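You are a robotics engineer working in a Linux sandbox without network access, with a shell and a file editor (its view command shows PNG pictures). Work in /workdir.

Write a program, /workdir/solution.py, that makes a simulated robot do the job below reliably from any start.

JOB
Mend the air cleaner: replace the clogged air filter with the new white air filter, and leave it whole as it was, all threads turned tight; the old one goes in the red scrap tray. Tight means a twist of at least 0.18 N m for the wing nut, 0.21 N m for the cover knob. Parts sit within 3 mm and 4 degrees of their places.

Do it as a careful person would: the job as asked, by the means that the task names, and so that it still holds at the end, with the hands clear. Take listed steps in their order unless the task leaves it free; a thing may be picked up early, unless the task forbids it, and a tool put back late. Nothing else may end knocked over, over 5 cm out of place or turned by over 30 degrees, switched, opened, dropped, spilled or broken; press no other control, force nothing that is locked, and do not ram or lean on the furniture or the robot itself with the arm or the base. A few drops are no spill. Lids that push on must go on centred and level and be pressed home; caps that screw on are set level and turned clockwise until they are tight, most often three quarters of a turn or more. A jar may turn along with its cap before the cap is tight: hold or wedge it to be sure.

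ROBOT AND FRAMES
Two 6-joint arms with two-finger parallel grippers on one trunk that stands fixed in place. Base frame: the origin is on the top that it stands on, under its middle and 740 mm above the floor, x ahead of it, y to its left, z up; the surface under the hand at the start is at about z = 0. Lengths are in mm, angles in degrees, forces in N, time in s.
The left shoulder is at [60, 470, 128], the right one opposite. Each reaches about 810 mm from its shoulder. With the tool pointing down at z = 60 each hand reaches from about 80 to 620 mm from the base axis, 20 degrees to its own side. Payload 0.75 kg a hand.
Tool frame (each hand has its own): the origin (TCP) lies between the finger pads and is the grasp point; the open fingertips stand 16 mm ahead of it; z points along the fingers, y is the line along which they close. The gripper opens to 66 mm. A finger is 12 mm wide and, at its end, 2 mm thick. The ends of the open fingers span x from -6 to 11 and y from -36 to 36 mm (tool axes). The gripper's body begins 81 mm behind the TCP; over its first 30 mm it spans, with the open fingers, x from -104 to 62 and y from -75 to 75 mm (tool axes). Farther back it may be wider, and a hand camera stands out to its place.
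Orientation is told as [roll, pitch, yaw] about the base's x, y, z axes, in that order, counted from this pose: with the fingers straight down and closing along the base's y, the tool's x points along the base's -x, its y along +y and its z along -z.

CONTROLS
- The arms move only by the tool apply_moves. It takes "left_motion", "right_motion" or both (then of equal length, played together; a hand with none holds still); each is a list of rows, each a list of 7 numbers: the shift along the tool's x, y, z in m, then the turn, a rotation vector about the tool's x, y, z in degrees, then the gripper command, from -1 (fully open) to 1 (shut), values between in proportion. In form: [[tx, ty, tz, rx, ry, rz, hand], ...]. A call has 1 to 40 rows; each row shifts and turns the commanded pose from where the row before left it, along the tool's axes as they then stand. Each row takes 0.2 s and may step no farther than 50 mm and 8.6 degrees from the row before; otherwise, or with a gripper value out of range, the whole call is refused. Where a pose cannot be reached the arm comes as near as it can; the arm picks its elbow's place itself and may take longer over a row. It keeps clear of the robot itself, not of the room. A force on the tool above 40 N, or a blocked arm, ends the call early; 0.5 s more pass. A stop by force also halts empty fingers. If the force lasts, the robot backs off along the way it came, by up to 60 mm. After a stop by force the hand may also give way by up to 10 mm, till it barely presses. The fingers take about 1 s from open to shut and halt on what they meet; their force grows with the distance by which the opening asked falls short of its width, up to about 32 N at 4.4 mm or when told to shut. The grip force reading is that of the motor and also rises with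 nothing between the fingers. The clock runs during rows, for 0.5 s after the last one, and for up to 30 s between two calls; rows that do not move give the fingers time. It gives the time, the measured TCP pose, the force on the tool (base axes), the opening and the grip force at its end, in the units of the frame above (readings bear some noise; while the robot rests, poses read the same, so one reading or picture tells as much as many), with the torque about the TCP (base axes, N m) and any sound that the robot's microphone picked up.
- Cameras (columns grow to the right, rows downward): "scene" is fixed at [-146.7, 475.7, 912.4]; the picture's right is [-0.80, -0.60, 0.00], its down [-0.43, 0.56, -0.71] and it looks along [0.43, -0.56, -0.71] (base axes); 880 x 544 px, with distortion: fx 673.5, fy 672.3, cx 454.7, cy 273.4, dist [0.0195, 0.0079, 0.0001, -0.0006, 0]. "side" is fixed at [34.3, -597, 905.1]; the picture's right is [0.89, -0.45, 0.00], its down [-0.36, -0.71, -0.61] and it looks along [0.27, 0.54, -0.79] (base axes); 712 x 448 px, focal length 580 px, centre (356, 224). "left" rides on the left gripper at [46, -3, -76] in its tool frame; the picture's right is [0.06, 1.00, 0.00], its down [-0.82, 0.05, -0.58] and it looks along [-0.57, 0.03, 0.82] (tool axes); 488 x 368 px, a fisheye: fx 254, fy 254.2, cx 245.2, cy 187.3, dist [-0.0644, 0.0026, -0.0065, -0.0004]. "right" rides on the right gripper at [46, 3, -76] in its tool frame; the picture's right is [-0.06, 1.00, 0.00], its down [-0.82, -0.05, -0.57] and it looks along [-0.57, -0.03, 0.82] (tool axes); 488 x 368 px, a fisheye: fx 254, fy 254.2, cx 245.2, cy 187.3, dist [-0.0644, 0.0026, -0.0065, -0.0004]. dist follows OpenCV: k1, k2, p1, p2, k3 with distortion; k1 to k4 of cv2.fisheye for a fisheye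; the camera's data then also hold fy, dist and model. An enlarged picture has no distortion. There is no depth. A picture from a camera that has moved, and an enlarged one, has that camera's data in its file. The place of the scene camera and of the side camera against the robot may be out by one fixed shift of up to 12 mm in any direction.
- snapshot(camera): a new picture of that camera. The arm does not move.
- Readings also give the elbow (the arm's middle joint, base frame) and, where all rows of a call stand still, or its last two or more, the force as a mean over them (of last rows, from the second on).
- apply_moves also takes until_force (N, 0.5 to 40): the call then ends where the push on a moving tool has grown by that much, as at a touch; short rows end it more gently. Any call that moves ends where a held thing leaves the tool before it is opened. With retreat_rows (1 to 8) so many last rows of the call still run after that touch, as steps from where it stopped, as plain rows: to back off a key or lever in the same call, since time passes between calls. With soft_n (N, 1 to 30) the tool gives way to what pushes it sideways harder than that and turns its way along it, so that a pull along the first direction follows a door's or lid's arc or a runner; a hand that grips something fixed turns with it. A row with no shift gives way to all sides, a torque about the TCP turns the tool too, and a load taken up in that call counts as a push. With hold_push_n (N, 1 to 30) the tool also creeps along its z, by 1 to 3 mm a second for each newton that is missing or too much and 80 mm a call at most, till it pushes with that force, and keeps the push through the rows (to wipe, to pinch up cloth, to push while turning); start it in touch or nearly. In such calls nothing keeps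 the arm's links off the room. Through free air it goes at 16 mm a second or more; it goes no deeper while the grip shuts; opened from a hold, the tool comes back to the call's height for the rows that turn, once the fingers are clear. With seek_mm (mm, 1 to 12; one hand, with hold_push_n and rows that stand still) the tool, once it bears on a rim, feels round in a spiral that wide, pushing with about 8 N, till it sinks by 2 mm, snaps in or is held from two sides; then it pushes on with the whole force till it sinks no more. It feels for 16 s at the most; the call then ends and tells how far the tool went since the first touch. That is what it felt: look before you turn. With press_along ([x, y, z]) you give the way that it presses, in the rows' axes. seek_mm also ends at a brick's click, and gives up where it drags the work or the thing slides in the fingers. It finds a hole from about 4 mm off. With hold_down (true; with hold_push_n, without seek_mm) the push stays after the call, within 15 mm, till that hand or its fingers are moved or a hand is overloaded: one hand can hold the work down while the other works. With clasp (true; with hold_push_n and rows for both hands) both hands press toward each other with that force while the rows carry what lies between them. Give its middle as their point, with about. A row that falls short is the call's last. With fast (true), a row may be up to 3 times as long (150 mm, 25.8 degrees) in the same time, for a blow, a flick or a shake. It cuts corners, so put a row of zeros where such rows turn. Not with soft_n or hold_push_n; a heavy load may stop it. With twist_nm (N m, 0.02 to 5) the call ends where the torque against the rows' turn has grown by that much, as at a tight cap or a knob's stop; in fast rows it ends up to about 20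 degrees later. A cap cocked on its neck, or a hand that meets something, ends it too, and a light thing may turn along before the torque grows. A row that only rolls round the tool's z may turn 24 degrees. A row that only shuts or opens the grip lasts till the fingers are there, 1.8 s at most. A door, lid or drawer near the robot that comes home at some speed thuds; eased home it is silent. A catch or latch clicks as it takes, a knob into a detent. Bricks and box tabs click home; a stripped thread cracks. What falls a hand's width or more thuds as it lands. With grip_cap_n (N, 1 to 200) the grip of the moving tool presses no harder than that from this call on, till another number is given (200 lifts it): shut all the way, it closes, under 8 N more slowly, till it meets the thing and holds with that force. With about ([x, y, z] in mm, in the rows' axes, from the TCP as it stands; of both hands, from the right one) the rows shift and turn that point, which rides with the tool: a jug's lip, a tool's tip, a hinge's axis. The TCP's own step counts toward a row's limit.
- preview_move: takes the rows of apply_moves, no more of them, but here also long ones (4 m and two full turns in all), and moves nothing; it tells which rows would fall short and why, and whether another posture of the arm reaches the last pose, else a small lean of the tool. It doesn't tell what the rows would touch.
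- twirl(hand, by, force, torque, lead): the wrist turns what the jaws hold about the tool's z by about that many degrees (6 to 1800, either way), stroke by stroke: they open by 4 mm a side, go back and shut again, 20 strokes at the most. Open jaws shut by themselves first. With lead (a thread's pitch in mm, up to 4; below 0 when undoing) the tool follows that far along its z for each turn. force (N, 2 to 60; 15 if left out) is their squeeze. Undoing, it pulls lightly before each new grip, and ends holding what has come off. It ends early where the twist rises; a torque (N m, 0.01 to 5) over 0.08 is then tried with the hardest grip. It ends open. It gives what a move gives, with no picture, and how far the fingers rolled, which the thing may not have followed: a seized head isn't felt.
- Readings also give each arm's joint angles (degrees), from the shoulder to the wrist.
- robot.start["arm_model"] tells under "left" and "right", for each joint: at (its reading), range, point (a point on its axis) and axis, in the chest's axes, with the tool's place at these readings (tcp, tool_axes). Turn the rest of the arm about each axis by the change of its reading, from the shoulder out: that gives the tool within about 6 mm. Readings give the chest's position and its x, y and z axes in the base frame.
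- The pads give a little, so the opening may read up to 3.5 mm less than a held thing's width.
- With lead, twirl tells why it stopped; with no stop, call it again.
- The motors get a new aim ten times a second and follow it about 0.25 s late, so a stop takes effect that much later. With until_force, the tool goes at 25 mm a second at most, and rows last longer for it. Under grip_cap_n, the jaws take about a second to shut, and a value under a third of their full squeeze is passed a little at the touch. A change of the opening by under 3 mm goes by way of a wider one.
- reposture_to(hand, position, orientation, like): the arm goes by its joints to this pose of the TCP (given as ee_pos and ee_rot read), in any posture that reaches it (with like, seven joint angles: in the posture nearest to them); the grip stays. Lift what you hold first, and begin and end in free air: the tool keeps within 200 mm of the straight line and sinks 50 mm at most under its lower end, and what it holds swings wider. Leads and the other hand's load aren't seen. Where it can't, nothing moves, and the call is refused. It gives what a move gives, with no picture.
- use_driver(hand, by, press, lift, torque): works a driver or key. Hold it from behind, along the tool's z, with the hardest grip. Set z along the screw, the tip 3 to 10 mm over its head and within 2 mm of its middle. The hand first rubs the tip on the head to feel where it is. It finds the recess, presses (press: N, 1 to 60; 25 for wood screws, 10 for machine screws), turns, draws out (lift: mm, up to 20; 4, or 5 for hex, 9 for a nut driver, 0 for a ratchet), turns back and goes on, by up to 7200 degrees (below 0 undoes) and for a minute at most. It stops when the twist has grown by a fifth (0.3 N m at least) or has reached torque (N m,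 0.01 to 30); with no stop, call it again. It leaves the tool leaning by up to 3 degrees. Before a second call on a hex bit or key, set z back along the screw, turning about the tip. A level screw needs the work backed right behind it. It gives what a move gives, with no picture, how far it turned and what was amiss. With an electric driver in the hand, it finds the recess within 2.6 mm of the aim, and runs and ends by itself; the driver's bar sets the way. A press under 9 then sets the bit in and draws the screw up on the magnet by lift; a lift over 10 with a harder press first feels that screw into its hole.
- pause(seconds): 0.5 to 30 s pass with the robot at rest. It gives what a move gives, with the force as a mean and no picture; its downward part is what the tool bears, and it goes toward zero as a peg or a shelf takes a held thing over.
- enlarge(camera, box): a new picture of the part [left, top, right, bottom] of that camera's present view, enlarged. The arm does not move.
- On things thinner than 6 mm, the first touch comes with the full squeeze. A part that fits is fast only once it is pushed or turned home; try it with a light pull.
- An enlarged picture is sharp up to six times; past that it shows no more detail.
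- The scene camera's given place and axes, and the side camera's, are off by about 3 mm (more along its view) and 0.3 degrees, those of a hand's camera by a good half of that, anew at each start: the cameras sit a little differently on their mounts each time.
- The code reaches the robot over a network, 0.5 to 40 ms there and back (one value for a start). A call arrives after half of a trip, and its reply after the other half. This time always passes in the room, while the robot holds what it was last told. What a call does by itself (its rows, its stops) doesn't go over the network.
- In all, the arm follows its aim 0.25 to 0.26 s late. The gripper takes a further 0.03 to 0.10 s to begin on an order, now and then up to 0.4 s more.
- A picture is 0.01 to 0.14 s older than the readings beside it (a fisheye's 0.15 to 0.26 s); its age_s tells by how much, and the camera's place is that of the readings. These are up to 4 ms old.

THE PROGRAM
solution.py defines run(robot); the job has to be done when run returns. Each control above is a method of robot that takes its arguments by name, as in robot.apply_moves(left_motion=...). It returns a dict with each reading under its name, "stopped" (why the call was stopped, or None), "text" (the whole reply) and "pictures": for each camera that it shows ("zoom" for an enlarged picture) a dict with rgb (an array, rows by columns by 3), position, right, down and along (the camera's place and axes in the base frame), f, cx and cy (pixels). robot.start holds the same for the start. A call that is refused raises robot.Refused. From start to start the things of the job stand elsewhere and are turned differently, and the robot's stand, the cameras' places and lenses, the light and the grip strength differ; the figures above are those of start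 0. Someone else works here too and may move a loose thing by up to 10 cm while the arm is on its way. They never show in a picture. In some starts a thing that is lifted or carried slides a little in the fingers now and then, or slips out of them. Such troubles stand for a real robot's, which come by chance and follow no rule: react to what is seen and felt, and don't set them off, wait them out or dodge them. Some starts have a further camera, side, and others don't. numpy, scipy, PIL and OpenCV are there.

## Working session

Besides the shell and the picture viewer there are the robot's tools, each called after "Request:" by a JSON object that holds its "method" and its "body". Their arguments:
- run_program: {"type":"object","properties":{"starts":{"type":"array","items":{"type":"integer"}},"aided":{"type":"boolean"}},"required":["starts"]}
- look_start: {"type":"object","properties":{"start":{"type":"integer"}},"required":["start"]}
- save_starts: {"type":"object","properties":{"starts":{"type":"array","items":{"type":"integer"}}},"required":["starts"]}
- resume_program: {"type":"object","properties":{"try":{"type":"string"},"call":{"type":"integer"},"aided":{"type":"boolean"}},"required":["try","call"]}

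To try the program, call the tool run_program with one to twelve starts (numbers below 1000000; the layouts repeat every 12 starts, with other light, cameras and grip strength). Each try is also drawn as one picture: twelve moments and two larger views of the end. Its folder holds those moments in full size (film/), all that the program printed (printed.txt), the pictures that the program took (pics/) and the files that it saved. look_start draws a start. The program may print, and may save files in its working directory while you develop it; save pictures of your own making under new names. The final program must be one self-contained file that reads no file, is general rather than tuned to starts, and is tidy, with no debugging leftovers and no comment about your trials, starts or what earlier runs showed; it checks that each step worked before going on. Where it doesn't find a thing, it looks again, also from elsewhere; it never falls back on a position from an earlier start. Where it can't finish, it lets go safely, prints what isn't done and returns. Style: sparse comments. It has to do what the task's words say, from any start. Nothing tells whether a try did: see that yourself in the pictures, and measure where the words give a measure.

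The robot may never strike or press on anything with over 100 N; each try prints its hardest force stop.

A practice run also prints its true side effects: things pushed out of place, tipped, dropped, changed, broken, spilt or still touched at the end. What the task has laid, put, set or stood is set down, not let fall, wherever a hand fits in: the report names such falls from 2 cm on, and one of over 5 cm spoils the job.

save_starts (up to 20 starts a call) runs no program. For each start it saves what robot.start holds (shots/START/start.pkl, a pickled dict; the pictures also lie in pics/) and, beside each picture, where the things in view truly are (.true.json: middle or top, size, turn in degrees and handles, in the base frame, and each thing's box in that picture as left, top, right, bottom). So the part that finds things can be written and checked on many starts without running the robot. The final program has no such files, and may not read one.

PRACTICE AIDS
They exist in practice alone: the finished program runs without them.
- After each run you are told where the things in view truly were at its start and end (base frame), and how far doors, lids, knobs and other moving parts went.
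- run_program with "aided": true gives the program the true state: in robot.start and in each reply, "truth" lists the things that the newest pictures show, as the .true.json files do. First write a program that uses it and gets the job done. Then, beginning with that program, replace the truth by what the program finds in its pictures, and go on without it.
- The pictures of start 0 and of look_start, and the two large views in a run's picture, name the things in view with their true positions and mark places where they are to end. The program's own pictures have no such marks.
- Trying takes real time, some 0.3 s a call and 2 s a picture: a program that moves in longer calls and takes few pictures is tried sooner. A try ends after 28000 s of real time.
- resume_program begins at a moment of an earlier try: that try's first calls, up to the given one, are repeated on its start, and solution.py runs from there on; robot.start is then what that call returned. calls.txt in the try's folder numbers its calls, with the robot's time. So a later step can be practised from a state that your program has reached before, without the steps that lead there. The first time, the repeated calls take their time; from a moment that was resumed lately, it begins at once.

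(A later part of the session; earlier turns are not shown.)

```bash
cd /workdir && cat src/e_job.py
```

```text
# ---------------------------------------------------------------- the job

@dataclass(eq=False)
class Part:
    name: str
    shape: list
    seat: float             # height of its foot in the cleaner
    hold: float             # height of the TCP above its foot
    width: float            # between the fingers
    clear: float = OPEN     # opening of the fingers that clears it
    period: float = 0       # angle after which it is gripped alike; 0 if round
    bore: float = 0         # height above its foot at which its hole meets the stud
    pitch: float = 0
    thread: float = 0       # how far it rises before its thread lets go
    torque: float = 0
    frame: np.ndarray = None

    @property
    def height(self):
        return max(points[:, 2].max() for points, _ in self.shape)

    @property
    def radius(self):
        return max(norm(points[:, :2]).max() for points, _ in self.shape)


BENCH = ((-60, -600), (600, 600))
WORK_RANGE = 565.0
# The middle of the fingers lies this far from the TCP along the tool's x.
PAD = 2.0


class Job:
    def __init__(self, robot):
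        self.robot = robot
        self.hands = [Hand(robot, side) for side in ("left", "right")]
        self.new = Part("new filter", NEW_FILTER, seat=72, hold=44, width=54)
        self.old = Part("clogged filter", OLD_FILTER, seat=72, hold=44, width=54)
        self.plate = Part("filter plate", PLATE, seat=122, hold=22, width=22, clear=40)
        self.nut = Part("wing nut", NUT, seat=135, hold=21, width=15, clear=46, period=180,
                        pitch=1.25, thread=7.5, torque=0.3)
        self.cover = Part("cover", COVER, seat=72, hold=90, width=51, bore=85)
        self.knob = Part("cover knob", KNOB, seat=160, hold=22, width=28, clear=44, period=60,
                         pitch=1.0, thread=7.0, torque=0.35)
        self.tray = Part("scrap tray", TRAY, seat=0, hold=0, width=0, period=180)
        self.mounted = [self.old, self.plate, self.nut, self.cover, self.knob]
        self.relief = Relief()
        self.cleaner = self.worker = None

    # ---- finding things

    def overviews(self):
        """Views of the bench: from the fixed cameras, then from the hands at several places."""
        for camera in ("scene", "side"):
            if camera in self.robot.start["pictures"]:
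                picture = self.robot.snapshot(camera=camera)["pictures"][camera]
                gains = white_balance(picture["rgb"])
                yield camera, lambda p: View(p, gains, camera_pose(p)), picture
        for swing_out, reach in ((65, 330), (30, 260), (95, 280)):
            for hand in self.hands:
                if hand.part is None:
                    yaw = -swing_out * np.sign(hand.shoulder[1])
                    self.travel(hand, upright(hand.shoulder * [1, 1, 0], yaw) @ pose((reach, 0, 320), DOWN))
                    hand.note(self.robot.pause(seconds=0.6))
                    yield hand.side, hand.view, self.robot.snapshot(camera=hand.side)["pictures"][hand.side]
                    self.retreat(hand)

    def search(self, name, shape, step, yaws=(0,), wanted=None):
        """Where on the bench a shape stands."""
        corners = np.vstack([points for points, _ in shape])
        overviews = self.overviews()
        for camera, make_view, picture in overviews:
            view = make_view(picture)
            for guess in scan(view, shape, BENCH, step, yaws, wanted, keep=3):
                pixels = view.project(carry(guess, corners))
                middle, half = (pixels.min(0) + pixels.max(0)) / 2, np.ptp(pixels, axis=0).max() * 0.6 + 35
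                box = np.clip([middle - half, middle + half], 0, view.size).astype(int).ravel().tolist()
                zoom = make_view(self.robot.enlarge(camera=camera, box=box)["pictures"]["zoom"])
                scale = zoom.focal[0] / view.focal[0]
                match = fit(zoom, shape, guess, (10, 10, 3, 1, 1, 8), 7 * scale)
                if match.quality > FAIR:
                    for hand in self.hands:
                        if hand.side == camera:
                            self.retreat(hand)
                    return upright(match.frame[:3, 3] * [1, 1, 0], bearing(match.frame[:3, 0]))
        raise Failure(f"the {name} was not found")

    def find(self, part):
        wanted = RED if part in (self.tray, self.cover) else None
        yaws = np.arange(0, part.period or 1, 15)
        part.frame = self.search(part.name, part.shape, np.clip(part.radius / 8, 2.5, 9), yaws, wanted)

    def assembly(self, unsure=None):
        """The cleaner's shape as it now stands."""
        shape = list(BASE)
        for part in self.mounted:
            if part is self.worker_part():
                continue
            frame = upright(UP * part.seat) if part.frame is None else inverse(self.cleaner) @ part.frame
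            shape += placed(blank(part.shape) if part is unsure else part.shape, frame)
        return shape if self.knob in self.mounted else shape + STUD

    def worker_part(self):
        return self.worker and self.worker.part

    def observe(self, hand, unsure=None):
        """Looks at the cleaner, and so learns where the hand truly is."""
        view, shape = hand.look(), self.assembly(unsure)
        match = fit(view, shape, self.cleaner, (3, 3, 3, 1, 1, 1), 12)
        if match.quality < GOOD:
            eye = pose(view.frame[:3, 3])
            guesses = [eye @ pose(rotation=turn(tilt)) @ inverse(eye) @ self.cleaner
                       for tilt in block(range(-9, 10, 3), range(-9, 10, 3), [0])]
            match = best_fit(view, shape, [match.frame, *guesses], (15, 15, 10, 4, 4, 6), 20)
        if match.quality < FAIR:
            raise Mishap("the cleaner was not recognised")
        hand.correct(view, self.cleaner @ inverse(match.frame))
        return view

    def inspect(self, hand, part, span=0.0):
        """Measures the topmost part on the stud, which may be off its last known height by span."""
        view = self.observe(hand, unsure=part)
        height = part.frame[2, 3]
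        if part is not self.knob:
            view.hide(placed([Piece(revolve((3, height + 0.6 * part.height), (3, STUD_TIP)), None)], self.cleaner))
        slack = (1.5, 1.5, 3, 2, 2, 10)
        match = fit(view, part.shape, part.frame, slack, 12)
        if match.quality < GOOD or span:
            guesses = [upright(self.cleaner[:3, 3] + UP * z, yaw)
                       for z in height + np.arange(-span, span + 1, 5) for yaw in np.arange(0, part.period or 1, 20)]
            match = best_fit(view, part.shape, [part.frame, *guesses], slack, 16)
        if match.quality < FAIR:
            raise Mishap(f"the {part.name} was not seen on the stud")
        part.frame = match.frame
        return part.frame[2, 3] - part.seat

    def spot(self, view, part, span):
        """The best match for a part that stands on the bench within span of where it was."""
        for other in self.loose():
            if other is not part and norm((other.frame - part.frame)[:2, 3]) > 30:
                view.hide(placed(other.shape, other.frame))
        slack = (8, 8, 8, 2, 2, 10)
        match = fit(view, part.shape, part.frame, slack)
        if match.quality < 0.75:
            area = part.frame[:2, 3] + [[-span], [span]]
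            guesses = scan(view, part.shape, area, np.clip(part.radius / 9, 2, 7), np.arange(0, part.period or 1, 15))
            match = best_fit(view, part.shape, [match.frame, *guesses], slack)
        return match

    def sight(self, hand, part):
        """Brings the hand over a part on the bench and measures where it is."""
        lowest = max(part.hold, part.height + 16) + (hand.part.hold if hand.part else 0) + 20
        for _ in range(3):
            for height, span in ((lowest + part.radius / 2, 40), (lowest + 130, 125)):
                if hand.distance(part.frame[:3, 3]) > WORK_RANGE + 25:
                    raise Mishap(f"the {part.name} is out of the {hand.side} hand's reach")
                self.travel(hand, shifted(self.grip_on_bench(hand, part), UP * (height - part.hold)))
                match = self.spot(hand.look(), part, span)
                if match.quality > GOOD:
                    moved = norm((match.frame - part.frame)[:2, 3])
                    part.frame = match.frame
                    if span < 100 and moved < 30:
                        return
                    break
            else:
                self.retreat(hand)
                self.find(part)
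        raise Mishap(f"the {part.name} was not seen from near")

    def survey(self):
        for camera in ("scene", "side"):
            picture = self.robot.start["pictures"].get(camera)
            if picture:
                self.relief.carve(View(picture, white_balance(picture["rgb"]), camera_pose(picture)))
        self.cleaner = self.search("air cleaner", self.assembly(), 7, range(0, 360, 15), RED)
        for part in self.mounted:
            part.frame = self.cleaner @ upright(UP * part.seat)
        self.find(self.new)
        self.find(self.tray)
        self.worker = self.nearest(self.cleaner)
        self.calibrate(self.worker)

    def calibrate(self, hand):
        """Looks all round from over the cleaner, to learn where the hand truly is and where there is room."""
        for wrist in (0, -120, 120):
            self.travel(hand, self.over_cleaner(hand, 235, wrist))
            self.observe(hand)
            self.relief.carve(hand.view(self.robot.snapshot(camera=hand.side)["pictures"][hand.side]))

    # ---- getting about

    def nearest(self, frame):
        return min(self.hands, key=lambda hand: hand.distance(frame[:3, 3]))

    def loose(self):
        parts = (self.tray, self.new, self.old, self.plate, self.nut, self.cover, self.knob)
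        held = [hand.part for hand in self.hands]
        return [part for part in parts if part.frame is not None and part not in self.mounted + held]

    def heights(self, margin, without=None):
        shapes = [placed(part.shape, part.frame) for part in self.loose() if part is not without]
        if self.cleaner is not None:
            shapes.append(placed(self.assembly(), self.cleaner))
        return self.relief.heights(sum(shapes, []), margin)

    def travel(self, hand, target):
        """Goes to the target over whatever lies between."""
        start, end = hand.pose[:3, 3], target[:3, 3]
        if norm((end - start)[:2]) > 25 or abs(hand.wrist_at(target) - hand.wrist) > 30:
            foot = -hand.part.hold if hand.part else -16
            underside = revolve((0, foot), (20, foot), (40, foot), (60, 15), (80, 45), (100, 81), (128, 81), n=24)
            swept = np.linspace(start, end, 40)[:, None] * [1, 1, 0] + underside
            level = min((self.heights(10)(swept) - underside[:, 2]).max() + 20, 300)
            if start[2] < level - 3:
                hand.move(shifted(hand.pose, UP * (level - start[2])))
            above = shifted(target, UP * max(0, max(level, start[2] - 60) - end[2]))
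            hand.turn_to(above)
            hand.move(above)
        hand.move(target)

    def retreat(self, hand):
        self.travel(hand, hand.home)

    def over_cleaner(self, hand, height, wrist=None):
        """A tool pose on the stud's axis, by default with the camera where it sees most of the base."""
        heading = bearing(self.cleaner[:3, 3] - hand.shoulder)
        if wrist is None:
            wrist = np.clip(wrap(heading - bearing(self.cleaner[:3, 1])), -110, 110)
        return upright(self.cleaner[:3, 3] + UP * height, heading - wrist) @ pose(rotation=DOWN)

    def grips(self, hand, part, frame):
        """The tool poses, within the wrist's range, that grip a part at this frame."""
        options = [frame @ upright(UP * part.hold, yaw) @ pose((PAD, 0, 0), DOWN)
                   for yaw in np.arange(0, 360, part.period or 15)]
        return [grip for grip in options if abs(hand.wrist_at(grip)) < 160]

    def roomiest(self, hand, options, heights):
        """The option that leaves the hand most room, and how deep the hand would cut into things there."""
        points = np.array([carry(option, HAND_HULL) for option in options])
        depths = np.clip(heights(points) - points[..., 2], 0, 30)[:, 4:].sum(1)
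        best = np.argmin(depths + [abs(hand.wrist_at(option)) / 30 for option in options])
        return options[best], depths[best]

    def grip_on_bench(self, hand, part):
        return self.roomiest(hand, self.grips(hand, part, part.frame), self.heights(10, without=part))[0]

    def free_place(self, part, hands, near):
        """A bare place on the bench where these hands can set a part down and take it up again."""
        places = block(np.arange(100, 490, 10), np.arange(-500, 510, 10), [0])
        for hand in hands:
            places = places[(hand.distance(places) > 220) & (hand.distance(places) < WORK_RANGE)]
        places = places[np.argsort(norm(places - near) + 0.3 * hands[0].distance(places))]
        for margin in (40, 25, 10):
            around, heights = self.heights(part.radius + margin), self.heights(margin)
            for place in places[around(places) == 0][::3]:
                if all(self.roomiest(hand, self.grips(hand, part, upright(place, yaw)), heights)[1] == 0
                       for hand in hands for yaw in np.arange(0, part.period or 1, 60)):
                    return place
        raise Failure(f"there is no room to set the {part.name} down")

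    # ---- handling parts

    def grip(self, hand, part, target):
        """Closes on a part from wherever the open hand stands over it."""
        if hand.pose[2, 3] > target[2, 3] + 5:
            above = shifted(target, UP * (part.height + 22 - part.hold))
            hand.opening = part.clear
            hand.turn_to(above)
            hand.approach(above)
            hand.lower(hand.pose[2, 3] - target[2, 3], force=8)
            if hand.pose[2, 3] > target[2, 3] + 4:
                hand.rise(30)
                raise Mishap(f"the fingers did not get round the {part.name}")
        else:
            hand.turn_to(target)
            if norm(change_between(hand.pose, target) * [1, 1, 0.7, 0.5, 0.5, 0.1]) > 1.5:
                hand.approach(target, 0.9)
        if not hand.close_on(part):
            hand.rise(30)
            raise Mishap(f"the fingers missed the {part.name}")

    def pick_up(self, hand, part):
        hand.opening = OPEN
        self.sight(hand, part)
        self.grip(hand, part, self.grip_on_bench(hand, part))
        hand.rise(20)

    def set_down(self, hand, place):
        part = hand.part
        options = [hand.tool_for(upright(place, yaw)) for yaw in range(0, 360, 15)]
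        tool = self.roomiest(hand, [o for o in options if abs(hand.wrist_at(o)) < 150], self.heights(20))[0]
        yaw = bearing((tool @ hand.grasp)[:3, 0])
        self.travel(hand, shifted(tool, UP * 45))
        hand.look()
        hand.approach(hand.tool_for(upright(place + UP * 22, yaw)), 2.5)
        if not hand.lower(50) or (hand.pose @ hand.grasp)[2, 3] > place[2] + 14:
            hand.rise(30)
            raise Mishap(f"the {part.name} did not come to stand")
        hand.release()
        hand.rise(part.height - part.hold + 45)

    def park(self, hand, hands=None, near=None):
        place = self.free_place(hand.part, hands or [hand], self.cleaner[:3, 3] if near is None else near)
        self.set_down(hand, place)

    def stroke(self, hand, part, sense):
        """Grips a threaded part so that the wrist can turn it far; returns that angle."""
        frame = upright([*self.cleaner[:2, 3], part.frame[2, 3]], bearing(part.frame[:3, 0]))
        target = min(self.grips(hand, part, frame), key=lambda grip: sense * hand.wrist_at(grip))
        self.grip(hand, part, target)
        return sense * 158 - hand.wrist

    def grip_on_stud(self, hand, part):
        """Grips the topmost part, with the camera where it sees most of the base."""
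        facing = hand.wrist_at(self.over_cleaner(hand, 0))
        grips = self.grips(hand, part, upright(part.frame[:3, 3], bearing(part.frame[:3, 0])))
        self.grip(hand, part, min(grips, key=lambda grip: abs(hand.wrist_at(grip) - facing)))

    def take_off(self, part):
        """Lifts the topmost part off the stud, undoing its thread first if it has one."""
        hand = self.worker
        hand.opening = OPEN
        self.travel(hand, self.over_cleaner(hand, max(part.seat + part.height + 40, STUD_TIP + 25)))
        risen = max(self.inspect(hand, part), 0)
        if part.pitch:
            self.undo(hand, part, (part.thread - risen) / part.pitch + 0.5)
        for _ in range(4):
            self.grip_on_stud(hand, part)
            hand.rise(12)
            self.observe(hand)
            if (hand.pose @ hand.grasp)[2, 3] > part.seat + part.thread + 2.5:
                break
            hand.rise(-12)
            hand.release()
            self.inspect(hand, part, span=5)
            self.undo(hand, part, 1 if part.pitch else 0)
        else:
            raise Failure(f"the {part.name} does not come off")
        hand.rise(STUD_TIP + 14 - (hand.pose @ hand.grasp)[2, 3])
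        self.mounted.remove(part)

    def undo(self, hand, part, turns):
        while turns > 0:
            angle = self.stroke(hand, part, -1)
            hand.roll(angle, rise=-angle / 360 * part.pitch)
            hand.release()
            self.inspect(hand, part)
            turns += (angle + 25 * (part is self.nut)) / 360

    def put_on(self, part):
        """Lowers the held part over the stud till it rests."""
        hand = self.worker
        yaw = bearing((self.over_cleaner(hand, 0) @ hand.grasp)[:3, 0])

        def at(height):
            return hand.tool_for(upright(self.cleaner[:3, 3] + UP * height, yaw))
        self.travel(hand, at(STUD_TIP + 25))
        self.observe(hand)
        for attempt in range(4):
            for height in sorted({STUD_TIP + 7, STUD_TIP + 7 - part.bore})[::-1]:
                for _ in range(4):
                    hand.approach(at(height), 0.4)
                    self.observe(hand)
                    held = inverse(self.cleaner) @ hand.pose @ hand.grasp
                    if norm(carry(held, UP * part.bore)[:2]) < (0.6 if height < STUD_TIP + 8 - part.bore else 3) and tilt_of(held) < 1.5:
                        break
            hand.lower(height - part.seat + 12)
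            if (hand.pose @ hand.grasp)[2, 3] < part.seat + part.thread + 2.5:
                break
            hand.move(at(height + 5))
        else:
            raise Mishap(f"the {part.name} does not go onto the stud")
        hand.release()
        self.mounted.append(part)
        if not part.pitch:
            hand.move(self.over_cleaner(hand, max(part.seat + part.height + 35, STUD_TIP + 20)))
        self.inspect(hand, part)

    def tighten(self, part):
        hand = self.worker
        for _ in range(40):
            angle = self.stroke(hand, part, 1)
            hand.rise(-2)
            near = part.frame[2, 3] - part.seat < 2.5 * part.pitch
            stopped = hand.roll(angle, rise=-angle / 360 * part.pitch, rate=8 if near else 23, twist_nm=part.torque)
            hand.release()
            hand.rise(2)
            gap = self.inspect(hand, part)
            if stopped and gap < 1:
                hand.rise(50)
                return
        raise Failure(f"the {part.name} does not come tight")

    def mend(self):
        self.survey()
        hand = self.worker
        for part in (self.knob, self.cover, self.nut, self.plate):
            self.take_off(part)
            self.park(hand)
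        self.take_off(self.old)
        scrapper = hand if hand.distance(self.tray.frame[:3, 3]) < WORK_RANGE else self.nearest(self.tray.frame)
        if scrapper is not hand:
            self.park(hand, self.hands, (self.cleaner + self.tray.frame)[:3, 3] / 2)
            self.retreat(hand)
            self.pick_up(scrapper, self.old)
        self.sight(scrapper, self.tray)
        self.set_down(scrapper, self.tray.frame[:3, 3] + 4 * UP)
        if hand.distance(self.new.frame[:3, 3]) > WORK_RANGE:
            self.pick_up(scrapper, self.new)
            self.park(scrapper, self.hands)
        if scrapper is not hand:
            self.retreat(scrapper)
        for part in (self.new, self.plate, self.nut, self.cover, self.knob):
            self.pick_up(hand, part)
            self.put_on(part)
            if part.pitch:
                self.tighten(part)
        self.retreat(hand)


def run(robot):
    Job(robot).mend()
```

```bash
cd /workdir && cat src/a_geom.py src/b_models.py src/c_vision.py src/c_zmap.py
```

```text
"""Replace the filter of the air cleaner.

The hand cameras are matched against models of the cleaner and its parts. That tells where a hand truly is and
how a part sits in it, so each part can be brought onto the stud although the arm readings are off.
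Lengths are in mm, angles in degrees, poses are 4 x 4 matrices.
"""
from collections import namedtuple
from dataclasses import dataclass

import cv2
import numpy as np
from scipy.ndimage import gaussian_filter1d
from scipy.spatial.transform import Rotation

UP = np.array([0.0, 0.0, 1.0])
DOWN = np.diag([-1.0, 1.0, -1.0])


class Failure(Exception):
    """The job cannot go on."""


class Mishap(Exception):
    """A step went wrong and can be tried again."""


class Lost(Mishap):
    """The held part has left the fingers."""


class Blocked(Mishap):
    """The arm was stopped by something in its way."""


# ---------------------------------------------------------------- geometry

def norm(v):
    return np.linalg.norm(v, axis=-1)


def unit(v):
    return v / (norm(v)[..., None] + 1e-12)


def wrap(angle, period=360.0):
    return (angle + period / 2) % period - period / 2


def turn(vector):
    return Rotation.from_rotvec(vector, degrees=True).as_matrix()


def turn_vector(matrix):
    return Rotation.from_matrix(matrix).as_rotvec(degrees=True)


def swing(a, b):
    """The shortest turn that takes direction a to direction b."""
    axis = np.cross(a, b)
    return turn(unit(axis) * np.degrees(np.arctan2(norm(axis), a @ b)))


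def bearing(v):
    return np.degrees(np.arctan2(v[1], v[0]))


def pose(position=(0, 0, 0), rotation=np.eye(3)):
    out = np.eye(4)
    out[:3, :3], out[:3, 3] = rotation, position
    return out


def upright(position, yaw=0.0):
    return pose(position, turn(UP * yaw))


def shifted(frame, shift):
    return pose(frame[:3, 3] + shift, frame[:3, :3])


def inverse(frame):
    return pose(-frame[:3, :3].T @ frame[:3, 3], frame[:3, :3].T)


def carry(frame, points):
    return np.asarray(points, float) @ frame[:3, :3].T + frame[:3, 3]


def tilt_of(frame):
    return np.degrees(np.arccos(min(1.0, abs(frame[2, 2]))))


def nudged(frame, change):
    """The frame shifted, and turned about its own origin, by a change given in the base's axes."""
    return pose(frame[:3, 3] + change[:3], turn(change[3:]) @ frame[:3, :3])


def change_between(start, end):
    return np.r_[end[:3, 3] - start[:3, 3], turn_vector(end[:3, :3] @ start[:3, :3].T)]


def line(start, end, step=30.0):
    """Poses that lead straight from start to end, a row apart."""
    change = change_between(start, end)
    count = int(max(norm(change[:3]) / step, norm(change[3:]) / 7)) + 1
    return [nudged(start, change * (k + 1) / count) for k in range(count)]


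# ---------------------------------------------------------------- models

# Colour of a surface against its surroundings, as weights of red, green and blue.
ANY = np.zeros(3)
LIGHT = np.full(3, 1 / 3)
DARK = -LIGHT
RED = np.array([0.7, -0.7, 0.0])
ORANGE = np.array([0.7, 0.0, -0.7])
BRASS = np.array([0.3, 0.5, -0.8])

# A shape is a list of convex pieces. Later pieces hide earlier ones, and one without colour only hides.
Piece = namedtuple("Piece", "points colour")


def revolve(*profile, n=60):
    angle = np.arange(n) * 2 * np.pi / n
    return np.vstack([np.c_[r * np.cos(angle), r * np.sin(angle), np.full(n, z)] for r, z in profile])


def block(xs, ys, zs):
    return np.array([(x, y, z) for x in xs for y in ys for z in zs], float)


def lobed(*profile):
    points = revolve(*profile, n=72)
    points[:, :2] *= 1 + 0.074 * np.cos(6 * np.arctan2(points[:, 1:2], points[:, :1]))
    return points


def wing(sign):
    outline = ((7.5, 2.4), (15.2, 4.6), (16.2, 6), (18, 15.3), (17.2, 17.4), (16, 18), (11.5, 18), (6, 10))
    return np.array([(sign * x, y, z) for y in (-2, 2) for x, z in outline])


def fingers(width):
    outline = ((8, 0, 17), (-1.2, 0, 17), (-14, 0, -58), (13, 0, -58), (9, 3, 17), (17, 45, -25), (-14, 45, -58))
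    return [Piece(np.array([(x, sign * (width / 2 + y), z) for x, y, z in outline]), None) for sign in (-1, 1)]


def fingertips(width):
    """The tips and far edges of the fingers' inner faces, which stand out against the bench."""
    outline = ((8, 17), (-1.2, 17), (-6.3, -15), (8, -15))
    faces = [Piece(np.array([(x, y, z) for x, z in outline]), DARK) for y in (-width / 2, width / 2)]
    return faces + fingers(width + 3)


def placed(shape, frame):
    return [Piece(carry(frame, points), colour) for points, colour in shape]


def blank(shape):
    return [Piece(points, None) for points, _ in shape]


STUD_TIP = 172.5
BASE = [Piece(block((-50, 50), (-120, 70), (0, 6)), ORANGE),
        Piece(block((-38, 38), (-105, -92), (6, 65)), None),
        Piece(block((-29, 29), (-93, 0), (20, 58)), None),
        Piece(revolve((45, 68), (45, 78)), DARK)]
STUD = [Piece(revolve((3, 160), (3, 171.5), (1.9, STUD_TIP), n=20), ANY), Piece(revolve((1.9, STUD_TIP)), ANY)]
OLD_FILTER = [Piece(revolve((27, 0), (27, 50)), ANY), Piece(revolve((27, 50)), ANY), Piece(revolve((16, 50)), ANY)]
NEW_FILTER = [Piece(revolve((27, 0), (27, 50)), ANY), Piece(revolve((27, 50)), LIGHT), Piece(revolve((16, 50)), DARK)]
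PLATE = [Piece(revolve((28, 0), (28, 2.5)), ANY), Piece(revolve((11, 2.5), (11, 13)), ANY),
         Piece(revolve((11, 13)), ANY), Piece(revolve((4.5, 13)), DARK)]
NUT = [Piece(revolve((8, 0), (6, 10)), BRASS), Piece(revolve((4, 10)), DARK),
       Piece(wing(1), BRASS), Piece(wing(-1), BRASS)]
COVER = [Piece(revolve((39.55, 0), (39.55, 65)), RED), Piece(revolve((25.5, 88)), ANY), Piece(revolve((4, 88)), DARK)]
KNOB = [Piece(lobed((14.9, 8), (14.9, 18), (13, 21)), DARK), Piece(revolve((6.25, 21)), BRASS),
        Piece(revolve((3.2, 21)), DARK)]
TRAY = [Piece(np.vstack([revolve((8, 0), (12, 35), n=24) + at for at in block((-47, 47), (-62, 62), [0])]), RED)]


# ---------------------------------------------------------------- vision

def white_balance(rgb):
    """Channel gains that make the bench grey."""
    pixels = rgb[::3, ::3].reshape(-1, 3) + 1.0
    level = pixels.mean(1)
    pixels = pixels[(level >= np.percentile(level, 55)) & (level <= np.percentile(level, 97))]
    chroma = pixels / pixels.mean(1, keepdims=True)
    grey = np.median(chroma, 0)
    for _ in range(3):
        spread = np.abs(chroma - grey).max(1)
        grey = np.median(chroma[spread <= np.median(spread)], 0)
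    return 1 / grey


def camera_pose(picture):
    u, _, v = np.linalg.svd(np.array([picture["right"], picture["down"], picture["along"]], float).T)
    return pose(picture["position"], u @ v)


class View:
    """A picture with its lens and the pose of its camera."""

    def __init__(self, picture, gains, frame):
        self.image = (picture["rgb"] * gains).astype(np.float32)
        self.frame = frame
        self.focal = np.array([picture["f"], picture.get("fy", picture["f"])])
        self.centre = np.array([picture["cx"], picture["cy"]]) - 0.5
        self.fisheye = picture.get("model") == "fisheye"
        self.dist = np.zeros(5)
        self.dist[:len(picture.get("dist", ()))] = picture.get("dist", ())
        self.size = np.array(self.image.shape[1::-1])
        self.hidden = np.zeros(self.size[::-1], np.uint8)

    def project(self, points):
        local = carry(inverse(self.frame), points)
        k = self.dist
        if self.fisheye:
            radius = norm(local[..., :2]) + 1e-9
            t = np.minimum(np.arctan2(radius, local[..., 2]), 1.3)
            flat = local[..., :2] * (t * np.polyval([k[3], k[2], k[1], k[0], 1], t * t) / radius)[..., None]
        else:
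            flat = local[..., :2] / np.maximum(local[..., 2:], 1.0)
            flat = flat * np.polyval([k[4], k[1], k[0], 1], np.minimum((flat ** 2).sum(-1), 1.0))[..., None]
        return np.clip(self.centre + self.focal * flat, -2e4, 2e4)

    def inside(self, pixels, margin=3):
        ok = ((pixels >= margin) & (pixels <= self.size - 1 - margin)).all(-1)
        return ok & (norm((pixels - self.centre) / self.focal) < 0.98) if self.fisheye else ok

    def pick(self, image, pixels):
        pixels = np.clip(np.rint(pixels), 0, self.size - 1).astype(int)
        return image[pixels[..., 1], pixels[..., 0]]

    def sample(self, pixels, image=None):
        pixels = pixels.astype(np.float32)
        return cv2.remap(self.image if image is None else image, pixels[..., 0], pixels[..., 1], cv2.INTER_LINEAR,
                         borderMode=cv2.BORDER_REPLICATE)

    def outline(self, points):
        """Indices and pixels of the points that bound a convex piece."""
        pixels = self.project(points)
        order = cv2.convexHull(pixels.astype(np.float32), returnPoints=False)[:, 0]
        return order, pixels[order]

    def hide(self, shape, mask=None):
        """Adds the pixels that a shape covers to a mask."""
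        mask = self.hidden if mask is None else mask
        for points, _ in shape:
            hull = np.rint(self.outline(points)[1]).astype(np.int32)
            cv2.fillConvexPoly(mask, hull, 1)
            cv2.polylines(mask, [hull], True, 1, 3)


def model_edges(view, shape, frame, masked=True):
    """Visible edge samples of a shape: its own points, pixels, outward normals and colours of the inside."""
    mask, found = view.hidden * np.uint8(masked), []
    for points, colour in shape[::-1]:
        solid = carry(frame, points)
        if colour is not None:
            order, corners = view.outline(solid)
            sides = np.roll(corners, -1, 0) - corners
            run = np.r_[0, np.cumsum(norm(sides))]
            at = np.linspace(0, run[-1], int(np.clip(run[-1] / 4, 8, 200)), endpoint=False)
            samples = np.column_stack([np.interp(at, run, c) for c in points[np.r_[order, order[0]]].T])
            normals = unit(sides[np.searchsorted(run[:-1], at, "right") - 1])[:, ::-1] * [1, -1]
            pixels = view.project(carry(frame, samples))
            ok = view.inside(pixels, 5) & (view.pick(mask, pixels) == 0)
            found.append((samples[ok], pixels[ok], normals[ok], np.tile(colour, (ok.sum(), 1))))
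        view.hide([Piece(solid, None)], mask)
    return [np.concatenate(column) for column in zip(*found)]


def contrast(difference, colours):
    return np.where(colours.any(-1), (difference * colours).sum(-1), norm(difference) / 1.7)


def nearest_edges(view, pixels, normals, colours, reach):
    """Offset and strength of the best matching picture edge along each normal."""
    steps = np.arange(-reach - 3, reach + 3.01, 0.5)
    line = pixels[:, None] + steps[None, :, None] * normals[:, None]
    along = (normals[:, ::-1] * [1, -1])[:, None]
    profile = sum(view.sample(line + k * along) for k in (-1.5, 0, 1.5)) / 3
    slope = 2 * gaussian_filter1d(profile, 1.6, axis=1, order=1)
    edge = contrast(-slope, colours[:, None])
    peak = (edge >= np.roll(edge, 1, 1)) & (edge > np.roll(edge, -1, 1)) & (np.abs(steps) <= reach)
    score = np.where(peak, edge * (1 - 0.5 * (steps / reach) ** 2), -1)
    best, rows = np.clip(score.argmax(1), 1, len(steps) - 2), np.arange(len(pixels))
    a, b, c = (edge[rows, best + k] for k in (-1, 0, 1))
    return steps[best] + 0.25 * np.clip((a - c) / (a - 2 * b + c - 1e-9), -1, 1), np.where(score[rows, best] > 0, b, 0)


Match = namedtuple("Match", "frame quality count")
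FAIR, GOOD = 0.45, 0.6


def fit(view, shape, guess, slack, reach=16):
    """The pose near guess at which the shape's edges lie on those of an enlarged picture.

    slack tells how far the guess may be off along and about the shape's axes, reach the same in pixels.
    quality is the share of the visible edges that were met.
    """
    pivot = UP * 0.75 * max(points[:, 2].max() for points, _ in shape)
    stiffness = np.diag(0.7 / np.square(slack))
    frame, total = guess, np.zeros(6)
    for span in [*np.geomspace(reach, 3, 2 + int(2 * np.log2(reach / 3))), 3]:
        points, pixels, normals, colours = model_edges(view, shape, frame)
        if len(points) < 15:
            return Match(guess, 0.0, 0)
        offset, strength = nearest_edges(view, pixels, normals, colours, span)
        pull = np.stack([((view.project(carry(frame, points + 0.1 * e)) - pixels) * normals).sum(1) * 10
                         for e in np.eye(3)], 1)
        jacobian = np.c_[pull, np.radians(np.cross(points - pivot, pull))]
        trust, miss = np.clip((strength - 1) / 4, 0, 1), offset
        for scale in np.geomspace(span / 2, span / 7, 6):
            weighted = jacobian.T * (trust / (1 + (miss / scale) ** 2) * (3 / span) ** 1.5)
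            step = np.linalg.solve(weighted @ jacobian + stiffness, weighted @ offset - stiffness @ total)
            miss = offset - jacobian @ step
        total += step
        frame = frame @ pose(pivot + step[:3], turn(step[3:])) @ pose(-pivot)
    met = (np.abs(miss) < 1.0) & (strength > 1.5)
    return Match(frame, met.mean(), int(met.sum()))


def best_fit(view, shape, guesses, slack, reach=16):
    return max((fit(view, shape, guess, slack, reach) for guess in guesses), key=lambda match: match.quality)


def scan(view, shape, area, step, yaws=(0,), wanted=None, keep=4):
    """The upright poses within area (two corners on the bench) at which the picture is most like the shape."""
    offsets = block(np.arange(-10, 11) * step, np.arange(-10, 11) * step, [0])
    smooth, found = cv2.GaussianBlur(view.image, (0, 0), 1.2), []
    for seed in block(*(np.arange(low + 10 * step, high + 10 * step, 21 * step) for low, high in zip(*area)), [0]):
        centre = view.project(seed)
        if not view.inside(centre, -40):
            continue
        if wanted is not None and (view.pick(view.image, view.project(seed + offsets + 30 * UP)) @ wanted).max() < 20:
            continue
        gap = 1 + 0.7 * step * view.focal[0] / norm(seed - view.frame[:3, 3])
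        for yaw in yaws:
            frame = upright(seed, yaw)
            edges = model_edges(view, shape, frame, masked=False)
            if len(edges[0]) < 15:
                continue
            points, _, normals, colours = (column[::1 + len(edges[0]) // 70] for column in edges)
            pixels = view.project(carry(frame, points) + offsets[:, None])
            seen = view.inside(pixels) & (view.pick(view.hidden, pixels) == 0)
            difference = view.sample(pixels - gap * normals, smooth) - view.sample(pixels + gap * normals, smooth)
            score = (np.clip(contrast(difference, colours) / 15, -0.5, 1) * seen).mean(1)
            found.append((score.max(), shifted(frame, offsets[score.argmax()])))
    best = []
    for _, frame in sorted(found, key=lambda item: -item[0]):
        if len(best) < keep and sum(norm(frame[:3, 3] - other[:3, 3]) < 4 * step for other in best) < 1 + (len(yaws) > 1):
            best.append(frame)
    return best


def bare_bench(view):
    """The pixels that show nothing but the bench top."""
    image = cv2.GaussianBlur(view.image, (0, 0), 1.3) + 5
    level = image.mean(2)
    rough = np.hypot(*np.gradient(np.log(level))) > 0.016
    plain = ~rough & (np.ptp(image, axis=2) < 0.13 * level)
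    count, labels = cv2.connectedComponents(cv2.erode(np.uint8(plain), np.ones((3, 3))), connectivity=4)
    pixels = view.project(block(np.arange(50, 500, 10), np.arange(-500, 500, 10), [0]))
    votes = np.bincount(view.pick(labels, pixels[view.inside(pixels)]), minlength=count + 1)[1:count]
    if votes.sum() < 100:
        return np.zeros(level.shape, bool)
    levels = np.bincount(labels.ravel(), level.ravel())[1:] / np.bincount(labels.ravel())[1:]
    usual = np.median(np.repeat(levels, votes))
    bare = np.r_[False, (votes >= 25) & (np.abs(np.log(levels / usual)) < 0.22)][labels]
    return cv2.morphologyEx(np.uint8(bare & (level > 0.55 * usual)), cv2.MORPH_CLOSE, np.ones((3, 3))) > 0


class Relief:
    """For each cell of the bench, the height above which some camera has seen free air."""

    STEP = 10
    CORNER = np.array([-150, -700])

    def __init__(self):
        self.cells = block(*(np.arange(low, 700, self.STEP) for low in self.CORNER), [0]).reshape(-1, 140, 3)
        self.top = np.full(self.cells.shape[:2], 270.0)

    def carve(self, view):
        bare = bare_bench(view) & (view.hidden == 0)
        for z in range(0, 270, 15):
            pixels = view.project(self.cells + z * UP)
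            free = view.inside(pixels) & view.pick(bare, pixels)
            self.top[free] = np.minimum(self.top[free], z)

    def heights(self, shapes, margin):
        """A lookup of the height of things within margin of points, with these shapes added."""
        top = self.top.copy()
        for points, _ in shapes:
            cells = np.rint((points[:, 1::-1] - self.CORNER[::-1]) / self.STEP).astype(np.int32)
            top = np.maximum(top, cv2.fillConvexPoly(np.zeros_like(top), cv2.convexHull(cells), points[:, 2].max()))
        size = 2 * round(margin / self.STEP) + 1
        top = cv2.dilate(top, cv2.getStructuringElement(cv2.MORPH_ELLIPSE, (size, size)))

        def lookup(points):
            cells = np.clip(np.rint((points[..., :2] - self.CORNER) / self.STEP), 0, np.array(top.shape) - 1)
            return top[cells[..., 0].astype(int), cells[..., 1].astype(int)]
        return lookup
```

```bash
cd /workdir && cat devtail.py lg.sh build.py sv.py; ls runs; ls runs/013_start0
```

```text
# ================================================================ development only
import sys, time, pickle, traceback, os, zlib
np.set_printoptions(precision=2, suppress=True, linewidth=200)
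_L = {"n": 0, "t": 0, "truth": {}, "views": 0}
def log(*a):
    with open("log.txt", "a") as f: print(f"[{_L['n']} {_L['t']:.0f}]", *a, file=f)
def show(F): return f"{F[:3,3]} tilt {np.degrees(F[:2,2])} yaw {bearing(F[:3,0]):.1f}"
_TN = {"new filter": "white air filter", "clogged filter": "clogged air filter", "cover": "air cleaner cover", "scrap tray": "red scrap tray"}
def tru(part):
    t = _L["truth"].get(_TN.get(part.name, part.name))
    if not t or "centre" not in t: return ""
    return f"TRUE {t['centre'][:2]} foot {t['foot_top_z'][0]} yaw {t['yaw']} tilt {t['tilt']}"
class Proxy:
    def __init__(s, r): s.r = r; s.start = r.start; s.Refused = r.Refused
    def __getattr__(s, name):
        def call(**kw):
            rep = getattr(s.r, name)(**kw); _L["n"] += 1; _L["t"] = rep.get("t", _L["t"]); _L["rep"] = rep
            for t in rep.get("truth") or []: _L["truth"][t["name"]] = t
            if name == "apply_moves":
                k = "left" if "left_motion" in kw else "right"; rows = np.array(kw[k + "_motion"])
                g = {a: b for a, b in kw.items() if "motion" not in a}
                log(f"      {k[0]} {len(rows)} rows d{rows[:,:3].sum(0)*1000} r{rows[:,5].sum():.0f} {g or ''} p{rep[k+'_ee_pos']} q6 {rep[k+'_joint angles'][-1]} F{rep[k+'_force']} T{rep[k+'_ft_torque'][2]} w{rep[k+'_gripper_width']}", rep["stopped"] or "",
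                    *[l for l in rep["text"].split("\n") if any(x in l.lower() for x in ("sound", "heard", "short", "click", "thud", "crack"))])
            return rep
        return call
_fit = fit
def _cur(): return _L.get("view")
def _wrap(cls, name, after=None):
    f = getattr(cls, name)
    def g(self, *a, **k):
        d = [x.name if isinstance(x, Part) else x.side if isinstance(x, Hand) else "" if isinstance(x, (np.ndarray, list, View)) else x for x in a]
        if after is None: log(f"> {name}", *d)
        r = f(self, *a, **k)
        if after: log(f"  {name}:", after(self, r, *a))
        return r
    setattr(cls, name, g)
def _keep(view, shape, m, kind):
    if not hasattr(view, "id"):
        _L["views"] += 1; view.id = _L["n"]
    os.makedirs("fits", exist_ok=True)
    _L.setdefault("fits", {}).setdefault(view.id, []).append(([(np.float32(a), b) for a, b in shape], m.frame, m.quality, np.packbits(view.hidden), view.frame))
    pickle.dump(dict(fits=_L["fits"][view.id], focal=view.focal, centre=view.centre, truth=dict(_L["truth"]), image=cv2.imencode(".png", np.uint8(np.clip(view.image + .5, 0, 255)))[1]), open(f"fits/{view.id:04d}.pkl", "wb"))
    _L["q"] = f"q{m.quality*100:.0f}/{m.count} view {view.id}"
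def fit(view, shape, guess, slack, reach=16):
    m = _fit(view, shape, guess, slack, reach); _keep(view, shape, m, "fit"); return m
def best_fit(view, shape, guesses, slack, reach=16):
    m = max((_fit(view, shape, g, slack, reach) for g in guesses), key=lambda m: m.quality); _keep(view, shape, m, "best"); _L["q"] += " (wide)"; return m
for _n in ("take_off", "park", "pick_up", "put_on", "tighten", "undo", "sight", "find", "retreat", "set_down"): _wrap(Job, _n)
_wrap(Job, "search", lambda s, r, *a: f"{a[0]} {show(r)} {_L['q']}")
_wrap(Job, "observe", lambda s, r, h, *a: f"err {h.error} {_L['q']}" + (f" held {show(inverse(s.cleaner) @ h.pose @ h.grasp)}" if h.part else ""))
_wrap(Job, "inspect", lambda s, r, h, p, *a: f"{p.name} {show(inverse(s.cleaner) @ p.frame)} {_L['q']} {tru(p)}")
_wrap(Job, "spot", lambda s, r, v, p, *a: f"{p.name} {show(r.frame)} {_L['q']} {tru(p)}")
_wrap(Job, "calibrate", lambda s, r, h: f"eye shifts {np.array(h.eye_shifts).round(1).tolist()} err {h.error}")
_wrap(Job, "free_place", lambda s, r, *a: r)
_wrap(Hand, "look", lambda s, r: f"in hand {show(inverse(s.grasp))} {_L['q']} {tru(s.part)}" if s.part else "")
_wrap(Hand, "approach", lambda s, r, t, *a: f"miss {change_between(s.pose, t)} lag {s.lag}")
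_wrap(Hand, "lower", lambda s, r, *a: f"{r} z {s.pose[2,3]:.1f}" + (f" foot {(s.pose @ s.grasp)[2,3]:.1f}" if s.part else ""))
_run = run
def run(robot):
    t0 = time.process_time()
    try:
        (experiment if "experiment" in globals() else _run)(Proxy(robot))
    except Exception:
        log(traceback.format_exc()); print(traceback.format_exc().strip().split("\n")[-1][:200])
    print("calls", _L["n"], "t", _L["t"], "cpu", round(time.process_time() - t0))
#!/bin/bash
# lg.sh run from to [grep -E pattern]
awk -v a=$2 -v b=$3 '{n=substr($1,2)+0; if (n>=a && n<=b) print}' runs/$1/log.txt | grep -v "look: $" | grep -E "${4:-.}" | sed -E 's/  +/ /g; s/\[ /[/g; s/ \]/]/g; s/([0-9]\.[0-9])[0-9]+/\1/g; s/d\[-?0\. -?0\. -?0\.\] //; s/ r-?0 / /; s/ view [0-9]+//; s/stopped in row ([0-9]+) \([a-z]+ hand\): /STOP\1 /; s/; the commanded pose.*//; s/, /,/g; s/ rows//' | cut -c1-${W:-170}
import glob,sys
s=''.join(open(f).read() for f in sorted(glob.glob('/workdir/src/*.py')))
if 'final' not in sys.argv:
    s+=open('/workdir/devtail.py').read()
    for a in sys.argv[1:]: s+=open(a).read()
open('/workdir/solution.py','w').write(s)
compile(s,'solution.py','exec')
"""sv.py run id... : overlays of the fits of these views"""
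from dv import *
def loadfit(run,i):
    d=pickle.load(open(f'/workdir/runs/{run}/fits/{int(i):04d}.pkl','rb'))
    im=cv2.imdecode(d['image'],1); v=View(dict(rgb=im,f=d['focal'][0],fy=d['focal'][1],cx=d['centre'][0]+.5,cy=d['centre'][1]+.5),1.0,np.eye(4))
    d['fits']=[([Piece(np.float64(a),b) for a,b in s],F,q,np.unpackbits(h)[:im.shape[0]*im.shape[1]].reshape(im.shape[:2]),vf) for s,F,q,h,vf in d['fits']]
    return v,d
def draw(run,i,scale=1,crop=None):
    v,d=loadfit(run,i); im=cv2.resize((255*(v.image/255)**.75).astype(np.uint8),None,fx=scale,fy=scale,interpolation=cv2.INTER_CUBIC)
    last={}
    for f in d['fits']: last[len(f[0]),len(f[0][0][0])]=f
    for s,F,q,h,vf in last.values():
        v.hidden=h; v.frame=vf; p,px,n,c=model_edges(v,s,F)
        if not len(p): continue
        o,st=nearest_edges(v,px,n,c,3)
        for u,oo,ss in zip(px,o,st): cv2.circle(im,tuple(int(x) for x in ((u+.5)*scale-.5)*8),6,(0,255,0) if abs(oo)<1 and ss>1.5 else (0,80,255),-1,cv2.LINE_AA,3)
    if crop: im=im[int(crop[1]*scale):int(crop[3]*scale),int(crop[0]*scale):int(crop[2]*scale)].copy()
    cv2.putText(im,f"{run} {i} "+' '.join(f'{f[2]:.2f}' for f in last.values()),(3,16),0,.55,(255,255,0),1,cv2.LINE_AA)
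    return im
if __name__=='__main__':
    ims=[];sc=1;crop=None;h=400;cols=4
    for a in sys.argv[1:]:
        if 'start' in a: run=a
        elif a=='z': sc=2; crop=(124,220,364,460); h=480
        elif a[0]=='h': h=int(a[1:])
        elif a[0]=='c': cols=int(a[1:])
        else: ims.append(draw(run,a,sc,crop))
    sheet(ims,cols,h)
002_start8
003_start0
004_start0
005_start0
006_start0
007_start0
008_start0
009_start1
009_start11
009_start2
009_start3
009_start6
009_start8
010_start2
010_start3
010_start6
010_start8
012_start0
012_start3
012_start6
012_start9
013_start0
013_start3
013_start6
013_start9
calls.txt
film
film.png
fits
log.txt
pics
printed.txt
solution.py
```

```bash
cd /workdir && tail -n 75 runs/013_start0/log.txt | grep -v "look: $" | sed -E 's/  +/ /g' | cut -c1-260 | head -64; tail -5 runs/013_start0/calls.txt | cut -c1-600
```

```text
[576 783] inspect: wing nut [ 0.15 0.79 140.27] tilt [ 0.21 -5.21] yaw 65.5 q65/39 view 576 TRUE [260.0, -280.0] foot 137.0 yaw -115.0 tilt 0
[577 786] r 8 rows d[0. 0. 0.] r-180 p[259.3, -277.8, 155.2] q6 -22.5 F[-0.1, -0.1, -0.7] T-0.01 w45.6 
[578 787] r 5 rows d[ 0.09 0.74 -1.63] r-0 p[258.7, -275.5, 157.6] q6 -22.2 F[2.0, 2.6, 2.8] T0.0 w45.6 
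[579 788] r 5 rows d[ 0.1 -0.85 -2.43] r-0 p[260.1, -277.5, 160.3] q6 -23.5 F[2.1, 1.9, 1.4] T0.0 w45.6 
[580 790] r 5 rows d[-1.31 1.21 0.32] r0 p[258.9, -274.8, 161.8] q6 -23.0 F[0.0, 1.0, 3.1] T0.01 w45.6 
[581 792] r 5 rows d[ 0.66 -1.01 1.78] r0 p[259.7, -275.4, 159.2] q6 -23.2 F[-0.5, 0.6, 3.3] T-0.03 w45.6 
[581 792] approach: miss [-0.18 -0.46 0.81 -0.19 0.06 -0.22] lag [-1.44 -3.44 -2.31 -1.02 0.69 -0.63]
[582 793] r 1 rows d[0. 0. 0.] r0 p[259.7, -275.8, 158.2] q6 -23.0 F[0.8, 0.4, 5.3] T0.01 w13.7 
[583 794] r 1 rows d[-0. -0.02 2. ] r0 p[259.7, -275.8, 158.2] q6 -23.0 F[0.0, 0.8, 11.3] T0.04 w13.7 
[584 796] r 8 rows d[ 0. -0. 0.63] r180 {'twist_nm': 0.3} p[257.5, -280.5, 157.7] q6 156.6 F[-9.4, -8.6, 14.6] T0.07 w13.7 
[585 798] r 1 rows d[0. 0. 0.] r0 p[257.4, -280.5, 157.8] q6 156.7 F[0.5, 1.0, 1.7] T-0.01 w45.6 
[586 799] r 1 rows d[-0. -0.02 -2. ] r0 p[258.2, -278.4, 156.0] q6 157.4 F[-2.6, -3.2, -0.7] T-0.04 w45.6 
[588 800] observe: err [ 5.08 -14.76 1.09 -0.97 0.14 -1.52] q91/370 view 588
[588 800] inspect: wing nut [ -0. 0.01 138.75] tilt [-0.22 -2.81] yaw 65.9 q52/35 view 588 (wide) TRUE [260.0, -280.0] foot 137.0 yaw 65.0 tilt 0
[589 802] r 8 rows d[0. 0. 0.] r-181 p[259.3, -277.1, 155.8] q6 -22.8 F[0.1, 1.0, -0.2] T0.02 w45.6 
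[590 804] r 5 rows d[ 0.53 0.11 -0.08] r0 p[259.9, -276.2, 158.4] q6 -23.1 F[1.2, 1.3, 3.1] T-0.03 w45.6 
[590 804] approach: miss [-0.54 0.3 0.27 0.25 -0.04 0.16] lag [-1.98 -3.13 -2.05 -0.77 0.66 -0.47]
[591 805] r 1 rows d[0. 0. 0.] r0 p[259.3, -276.1, 157.8] q6 -23.2 F[-0.1, 1.9, 2.2] T-0.01 w13.7 
[592 806] r 1 rows d[-0.01 -0.02 2. ] r0 p[259.3, -276.1, 157.8] q6 -23.2 F[-0.4, 1.4, 11.2] T-0.01 w13.7 
[593 808] r 8 rows d[-0. 0. 0.63] r181 {'twist_nm': 0.3} p[258.1, -279.6, 157.2] q6 156.6 F[-5.5, -4.4, 13.9] T0.04 w13.7 
[594 810] r 1 rows d[0. 0. 0.] r0 p[258.0, -279.6, 157.2] q6 156.8 F[1.8, 1.3, -0.3] T-0.04 w45.6 
[595 811] r 1 rows d[-0.01 -0.02 -2. ] r0 p[258.9, -278.5, 156.4] q6 157.4 F[-1.1, -1.5, -0.3] T0.03 w45.6 
[597 812] observe: err [ 5.07 -14.76 1.08 -0.96 0.15 -1.45] q93/378 view 597
[597 812] inspect: wing nut [ -0.4 -0.61 137.17] tilt [ 1.73 -1.84] yaw 66.3 q52/33 view 597 (wide) TRUE [260.0, -280.0] foot 136.0 yaw -115.0 tilt 0
[598 814] r 8 rows d[0. 0. 0.] r-181 p[259.5, -277.6, 156.2] q6 -23.3 F[-1.3, -1.7, 0.1] T0.03 w45.6 
[599 816] r 5 rows d[-0.01 0.59 0.68] r-0 p[260.0, -275.9, 156.9] q6 -23.6 F[0.8, 0.0, 3.8] T0.01 w45.6 
[599 816] approach: miss [-0.63 0.01 0.19 0.06 0.02 0.09] lag [-2.62 -3.12 -1.86 -0.71 0.68 -0.38]
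[600 817] r 1 rows d[0. 0. 0.] r0 p[259.5, -276.0, 156.4] q6 -23.6 F[0.8, 1.0, 3.3] T0.01 w13.7 
[601 818] r 1 rows d[-0. -0.02 2. ] r0 p[259.6, -276.0, 156.4] q6 -23.6 F[1.4, 0.3, 10.2] T-0.01 w13.7 
[602 823] r 23 rows d[-0. 0. 0.63] r181 {'twist_nm': 0.3} p[257.8, -280.1, 155.7] q6 157.0 F[-6.0, -7.6, 12.8] T0.08 w13.7 
[603 825] r 1 rows d[0. 0. 0.] r0 p[257.8, -280.1, 155.8] q6 157.2 F[0.3, 0.3, 1.5] T-0.03 w45.6 
[604 826] r 1 rows d[-0. -0.02 -2. ] r0 p[257.7, -278.7, 154.8] q6 157.4 F[-2.8, -3.3, -0.6] T0.02 w45.6 
[606 827] observe: err [ 4.85 -14.67 1.31 -1.03 0.18 -1.51] q95/386 view 606
[606 827] inspect: wing nut [ -0.33 -0.55 137.3 ] tilt [ 0.88 -0.17] yaw -116.0 q63/38 view 606 TRUE [260.0, -280.0] foot 136.0 yaw 64.0 tilt 0
[607 829] r 8 rows d[0. 0. 0.] r-179 p[258.7, -277.9, 154.2] q6 -21.0 F[-2.6, -1.2, -0.1] T0.02 w45.6 
[608 831] r 5 rows d[ 0.28 0.25 -0.71] r-0 p[259.1, -276.4, 157.0] q6 -21.2 F[0.2, 1.1, 2.3] T0.04 w45.6 
[608 831] approach: miss [ 0.56 0.39 -0.02 0.22 -0.02 -0.02] lag [-2.06 -2.74 -1.88 -0.49 0.66 -0.39]
[609 832] r 1 rows d[0. 0. 0.] r0 p[259.4, -276.6, 156.8] q6 -21.2 F[1.6, 0.9, 4.0] T-0.02 w13.7 
[610 833] r 1 rows d[ 0. -0.02 2. ] r0 p[259.4, -276.7, 156.7] q6 -21.2 F[-0.7, 0.2, 10.8] T0.02 w13.7 
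[611 838] r 23 rows d[-0. 0. 0.62] r179 {'twist_nm': 0.3} p[258.0, -279.3, 156.1] q6 156.5 F[-3.1, -3.8, 9.6] T0.06 w13.7 
[612 840] r 1 rows d[0. 0. 0.] r0 p[258.0, -279.2, 156.2] q6 156.6 F[1.1, 1.1, 0.9] T-0.01 w46.4 
[613 841] r 1 rows d[ 0. -0.02 -2. ] r0 p[258.6, -278.0, 156.3] q6 157.2 F[-0.5, -1.2, 1.8] T0.0 w46.4 
[615 842] observe: err [ 5.09 -14.92 1.13 -1.01 0.22 -1.49] q91/365 view 615
[615 842] inspect: wing nut [ -0. 0.2 137.12] tilt [ 1.04 -1.95] yaw 69.5 q52/35 view 615 (wide) TRUE [260.0, -280.0] foot 135.0 yaw -111.0 tilt 0
[616 844] r 9 rows d[0. 0. 0.] r-184 p[258.6, -277.7, 155.4] q6 -26.6 F[-1.6, -1.7, -0.6] T0.03 w46.4 
[617 846] r 5 rows d[-0.66 0.11 -0.61] r-0 p[259.5, -275.8, 158.0] q6 -27.0 F[1.4, 1.1, 3.4] T-0.02 w46.4 
[617 846] approach: miss [-0.26 0.11 -1.02 -0.28 0.05 0.08] lag [-2.32 -2.63 -2.89 -0.77 0.71 -0.31]
[618 847] r 1 rows d[0. 0. 0.] r0 p[259.4, -275.8, 157.5] q6 -27.0 F[0.4, 0.9, 3.7] T0.0 w13.3 
[619 848] r 1 rows d[ 0.01 -0.02 2. ] r0 p[259.4, -275.9, 157.2] q6 -27.0 F[0.4, -0.4, 10.4] T-0.01 w13.3 
[620 851] r 24 rows d[0. 0. 0.64] r184 {'twist_nm': 0.3} p[261.4, -277.2, 157.4] q6 24.3 F[0.6, 2.0, 3.5] T0.0 w12.9 stopped in row 8 (right hand): the torque grew by the amount asked; the commanded pose is now the measured one
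[620 851] Traceback (most recent call last):
 File "solution.py", line 1071, in run
 (experiment if "experiment" in globals() else _run)(Proxy(robot))
 ~~~~~~~~~~~~~~~~~~~~~~~~~~~~~~~~~~~~~~~~~~~~~~~~~~~^^^^^^^^^^^^^^
 File "solution.py", line 1007, in run
 Job(robot).mend()
 ~~~~~~~~~~~~~~~^^
 File "solution.py", line 1002, in mend
 self.tighten(part)
 ~~~~~~~~~~~~^^^^^^
 File "solution.py", line 1042, in g
 r = f(self, *a, **k)
 File "solution.py", line 970, in tighten
 stopped = hand.roll(angle, rise=-angle / 360 * part.pitch, rate=8 if near else 23, twist_nm=part.torque)
616 844.4 s apply_moves
617 845.9 s apply_moves
618 847.0 s apply_moves
619 847.7 s apply_moves
620 850.7 s apply_moves
```

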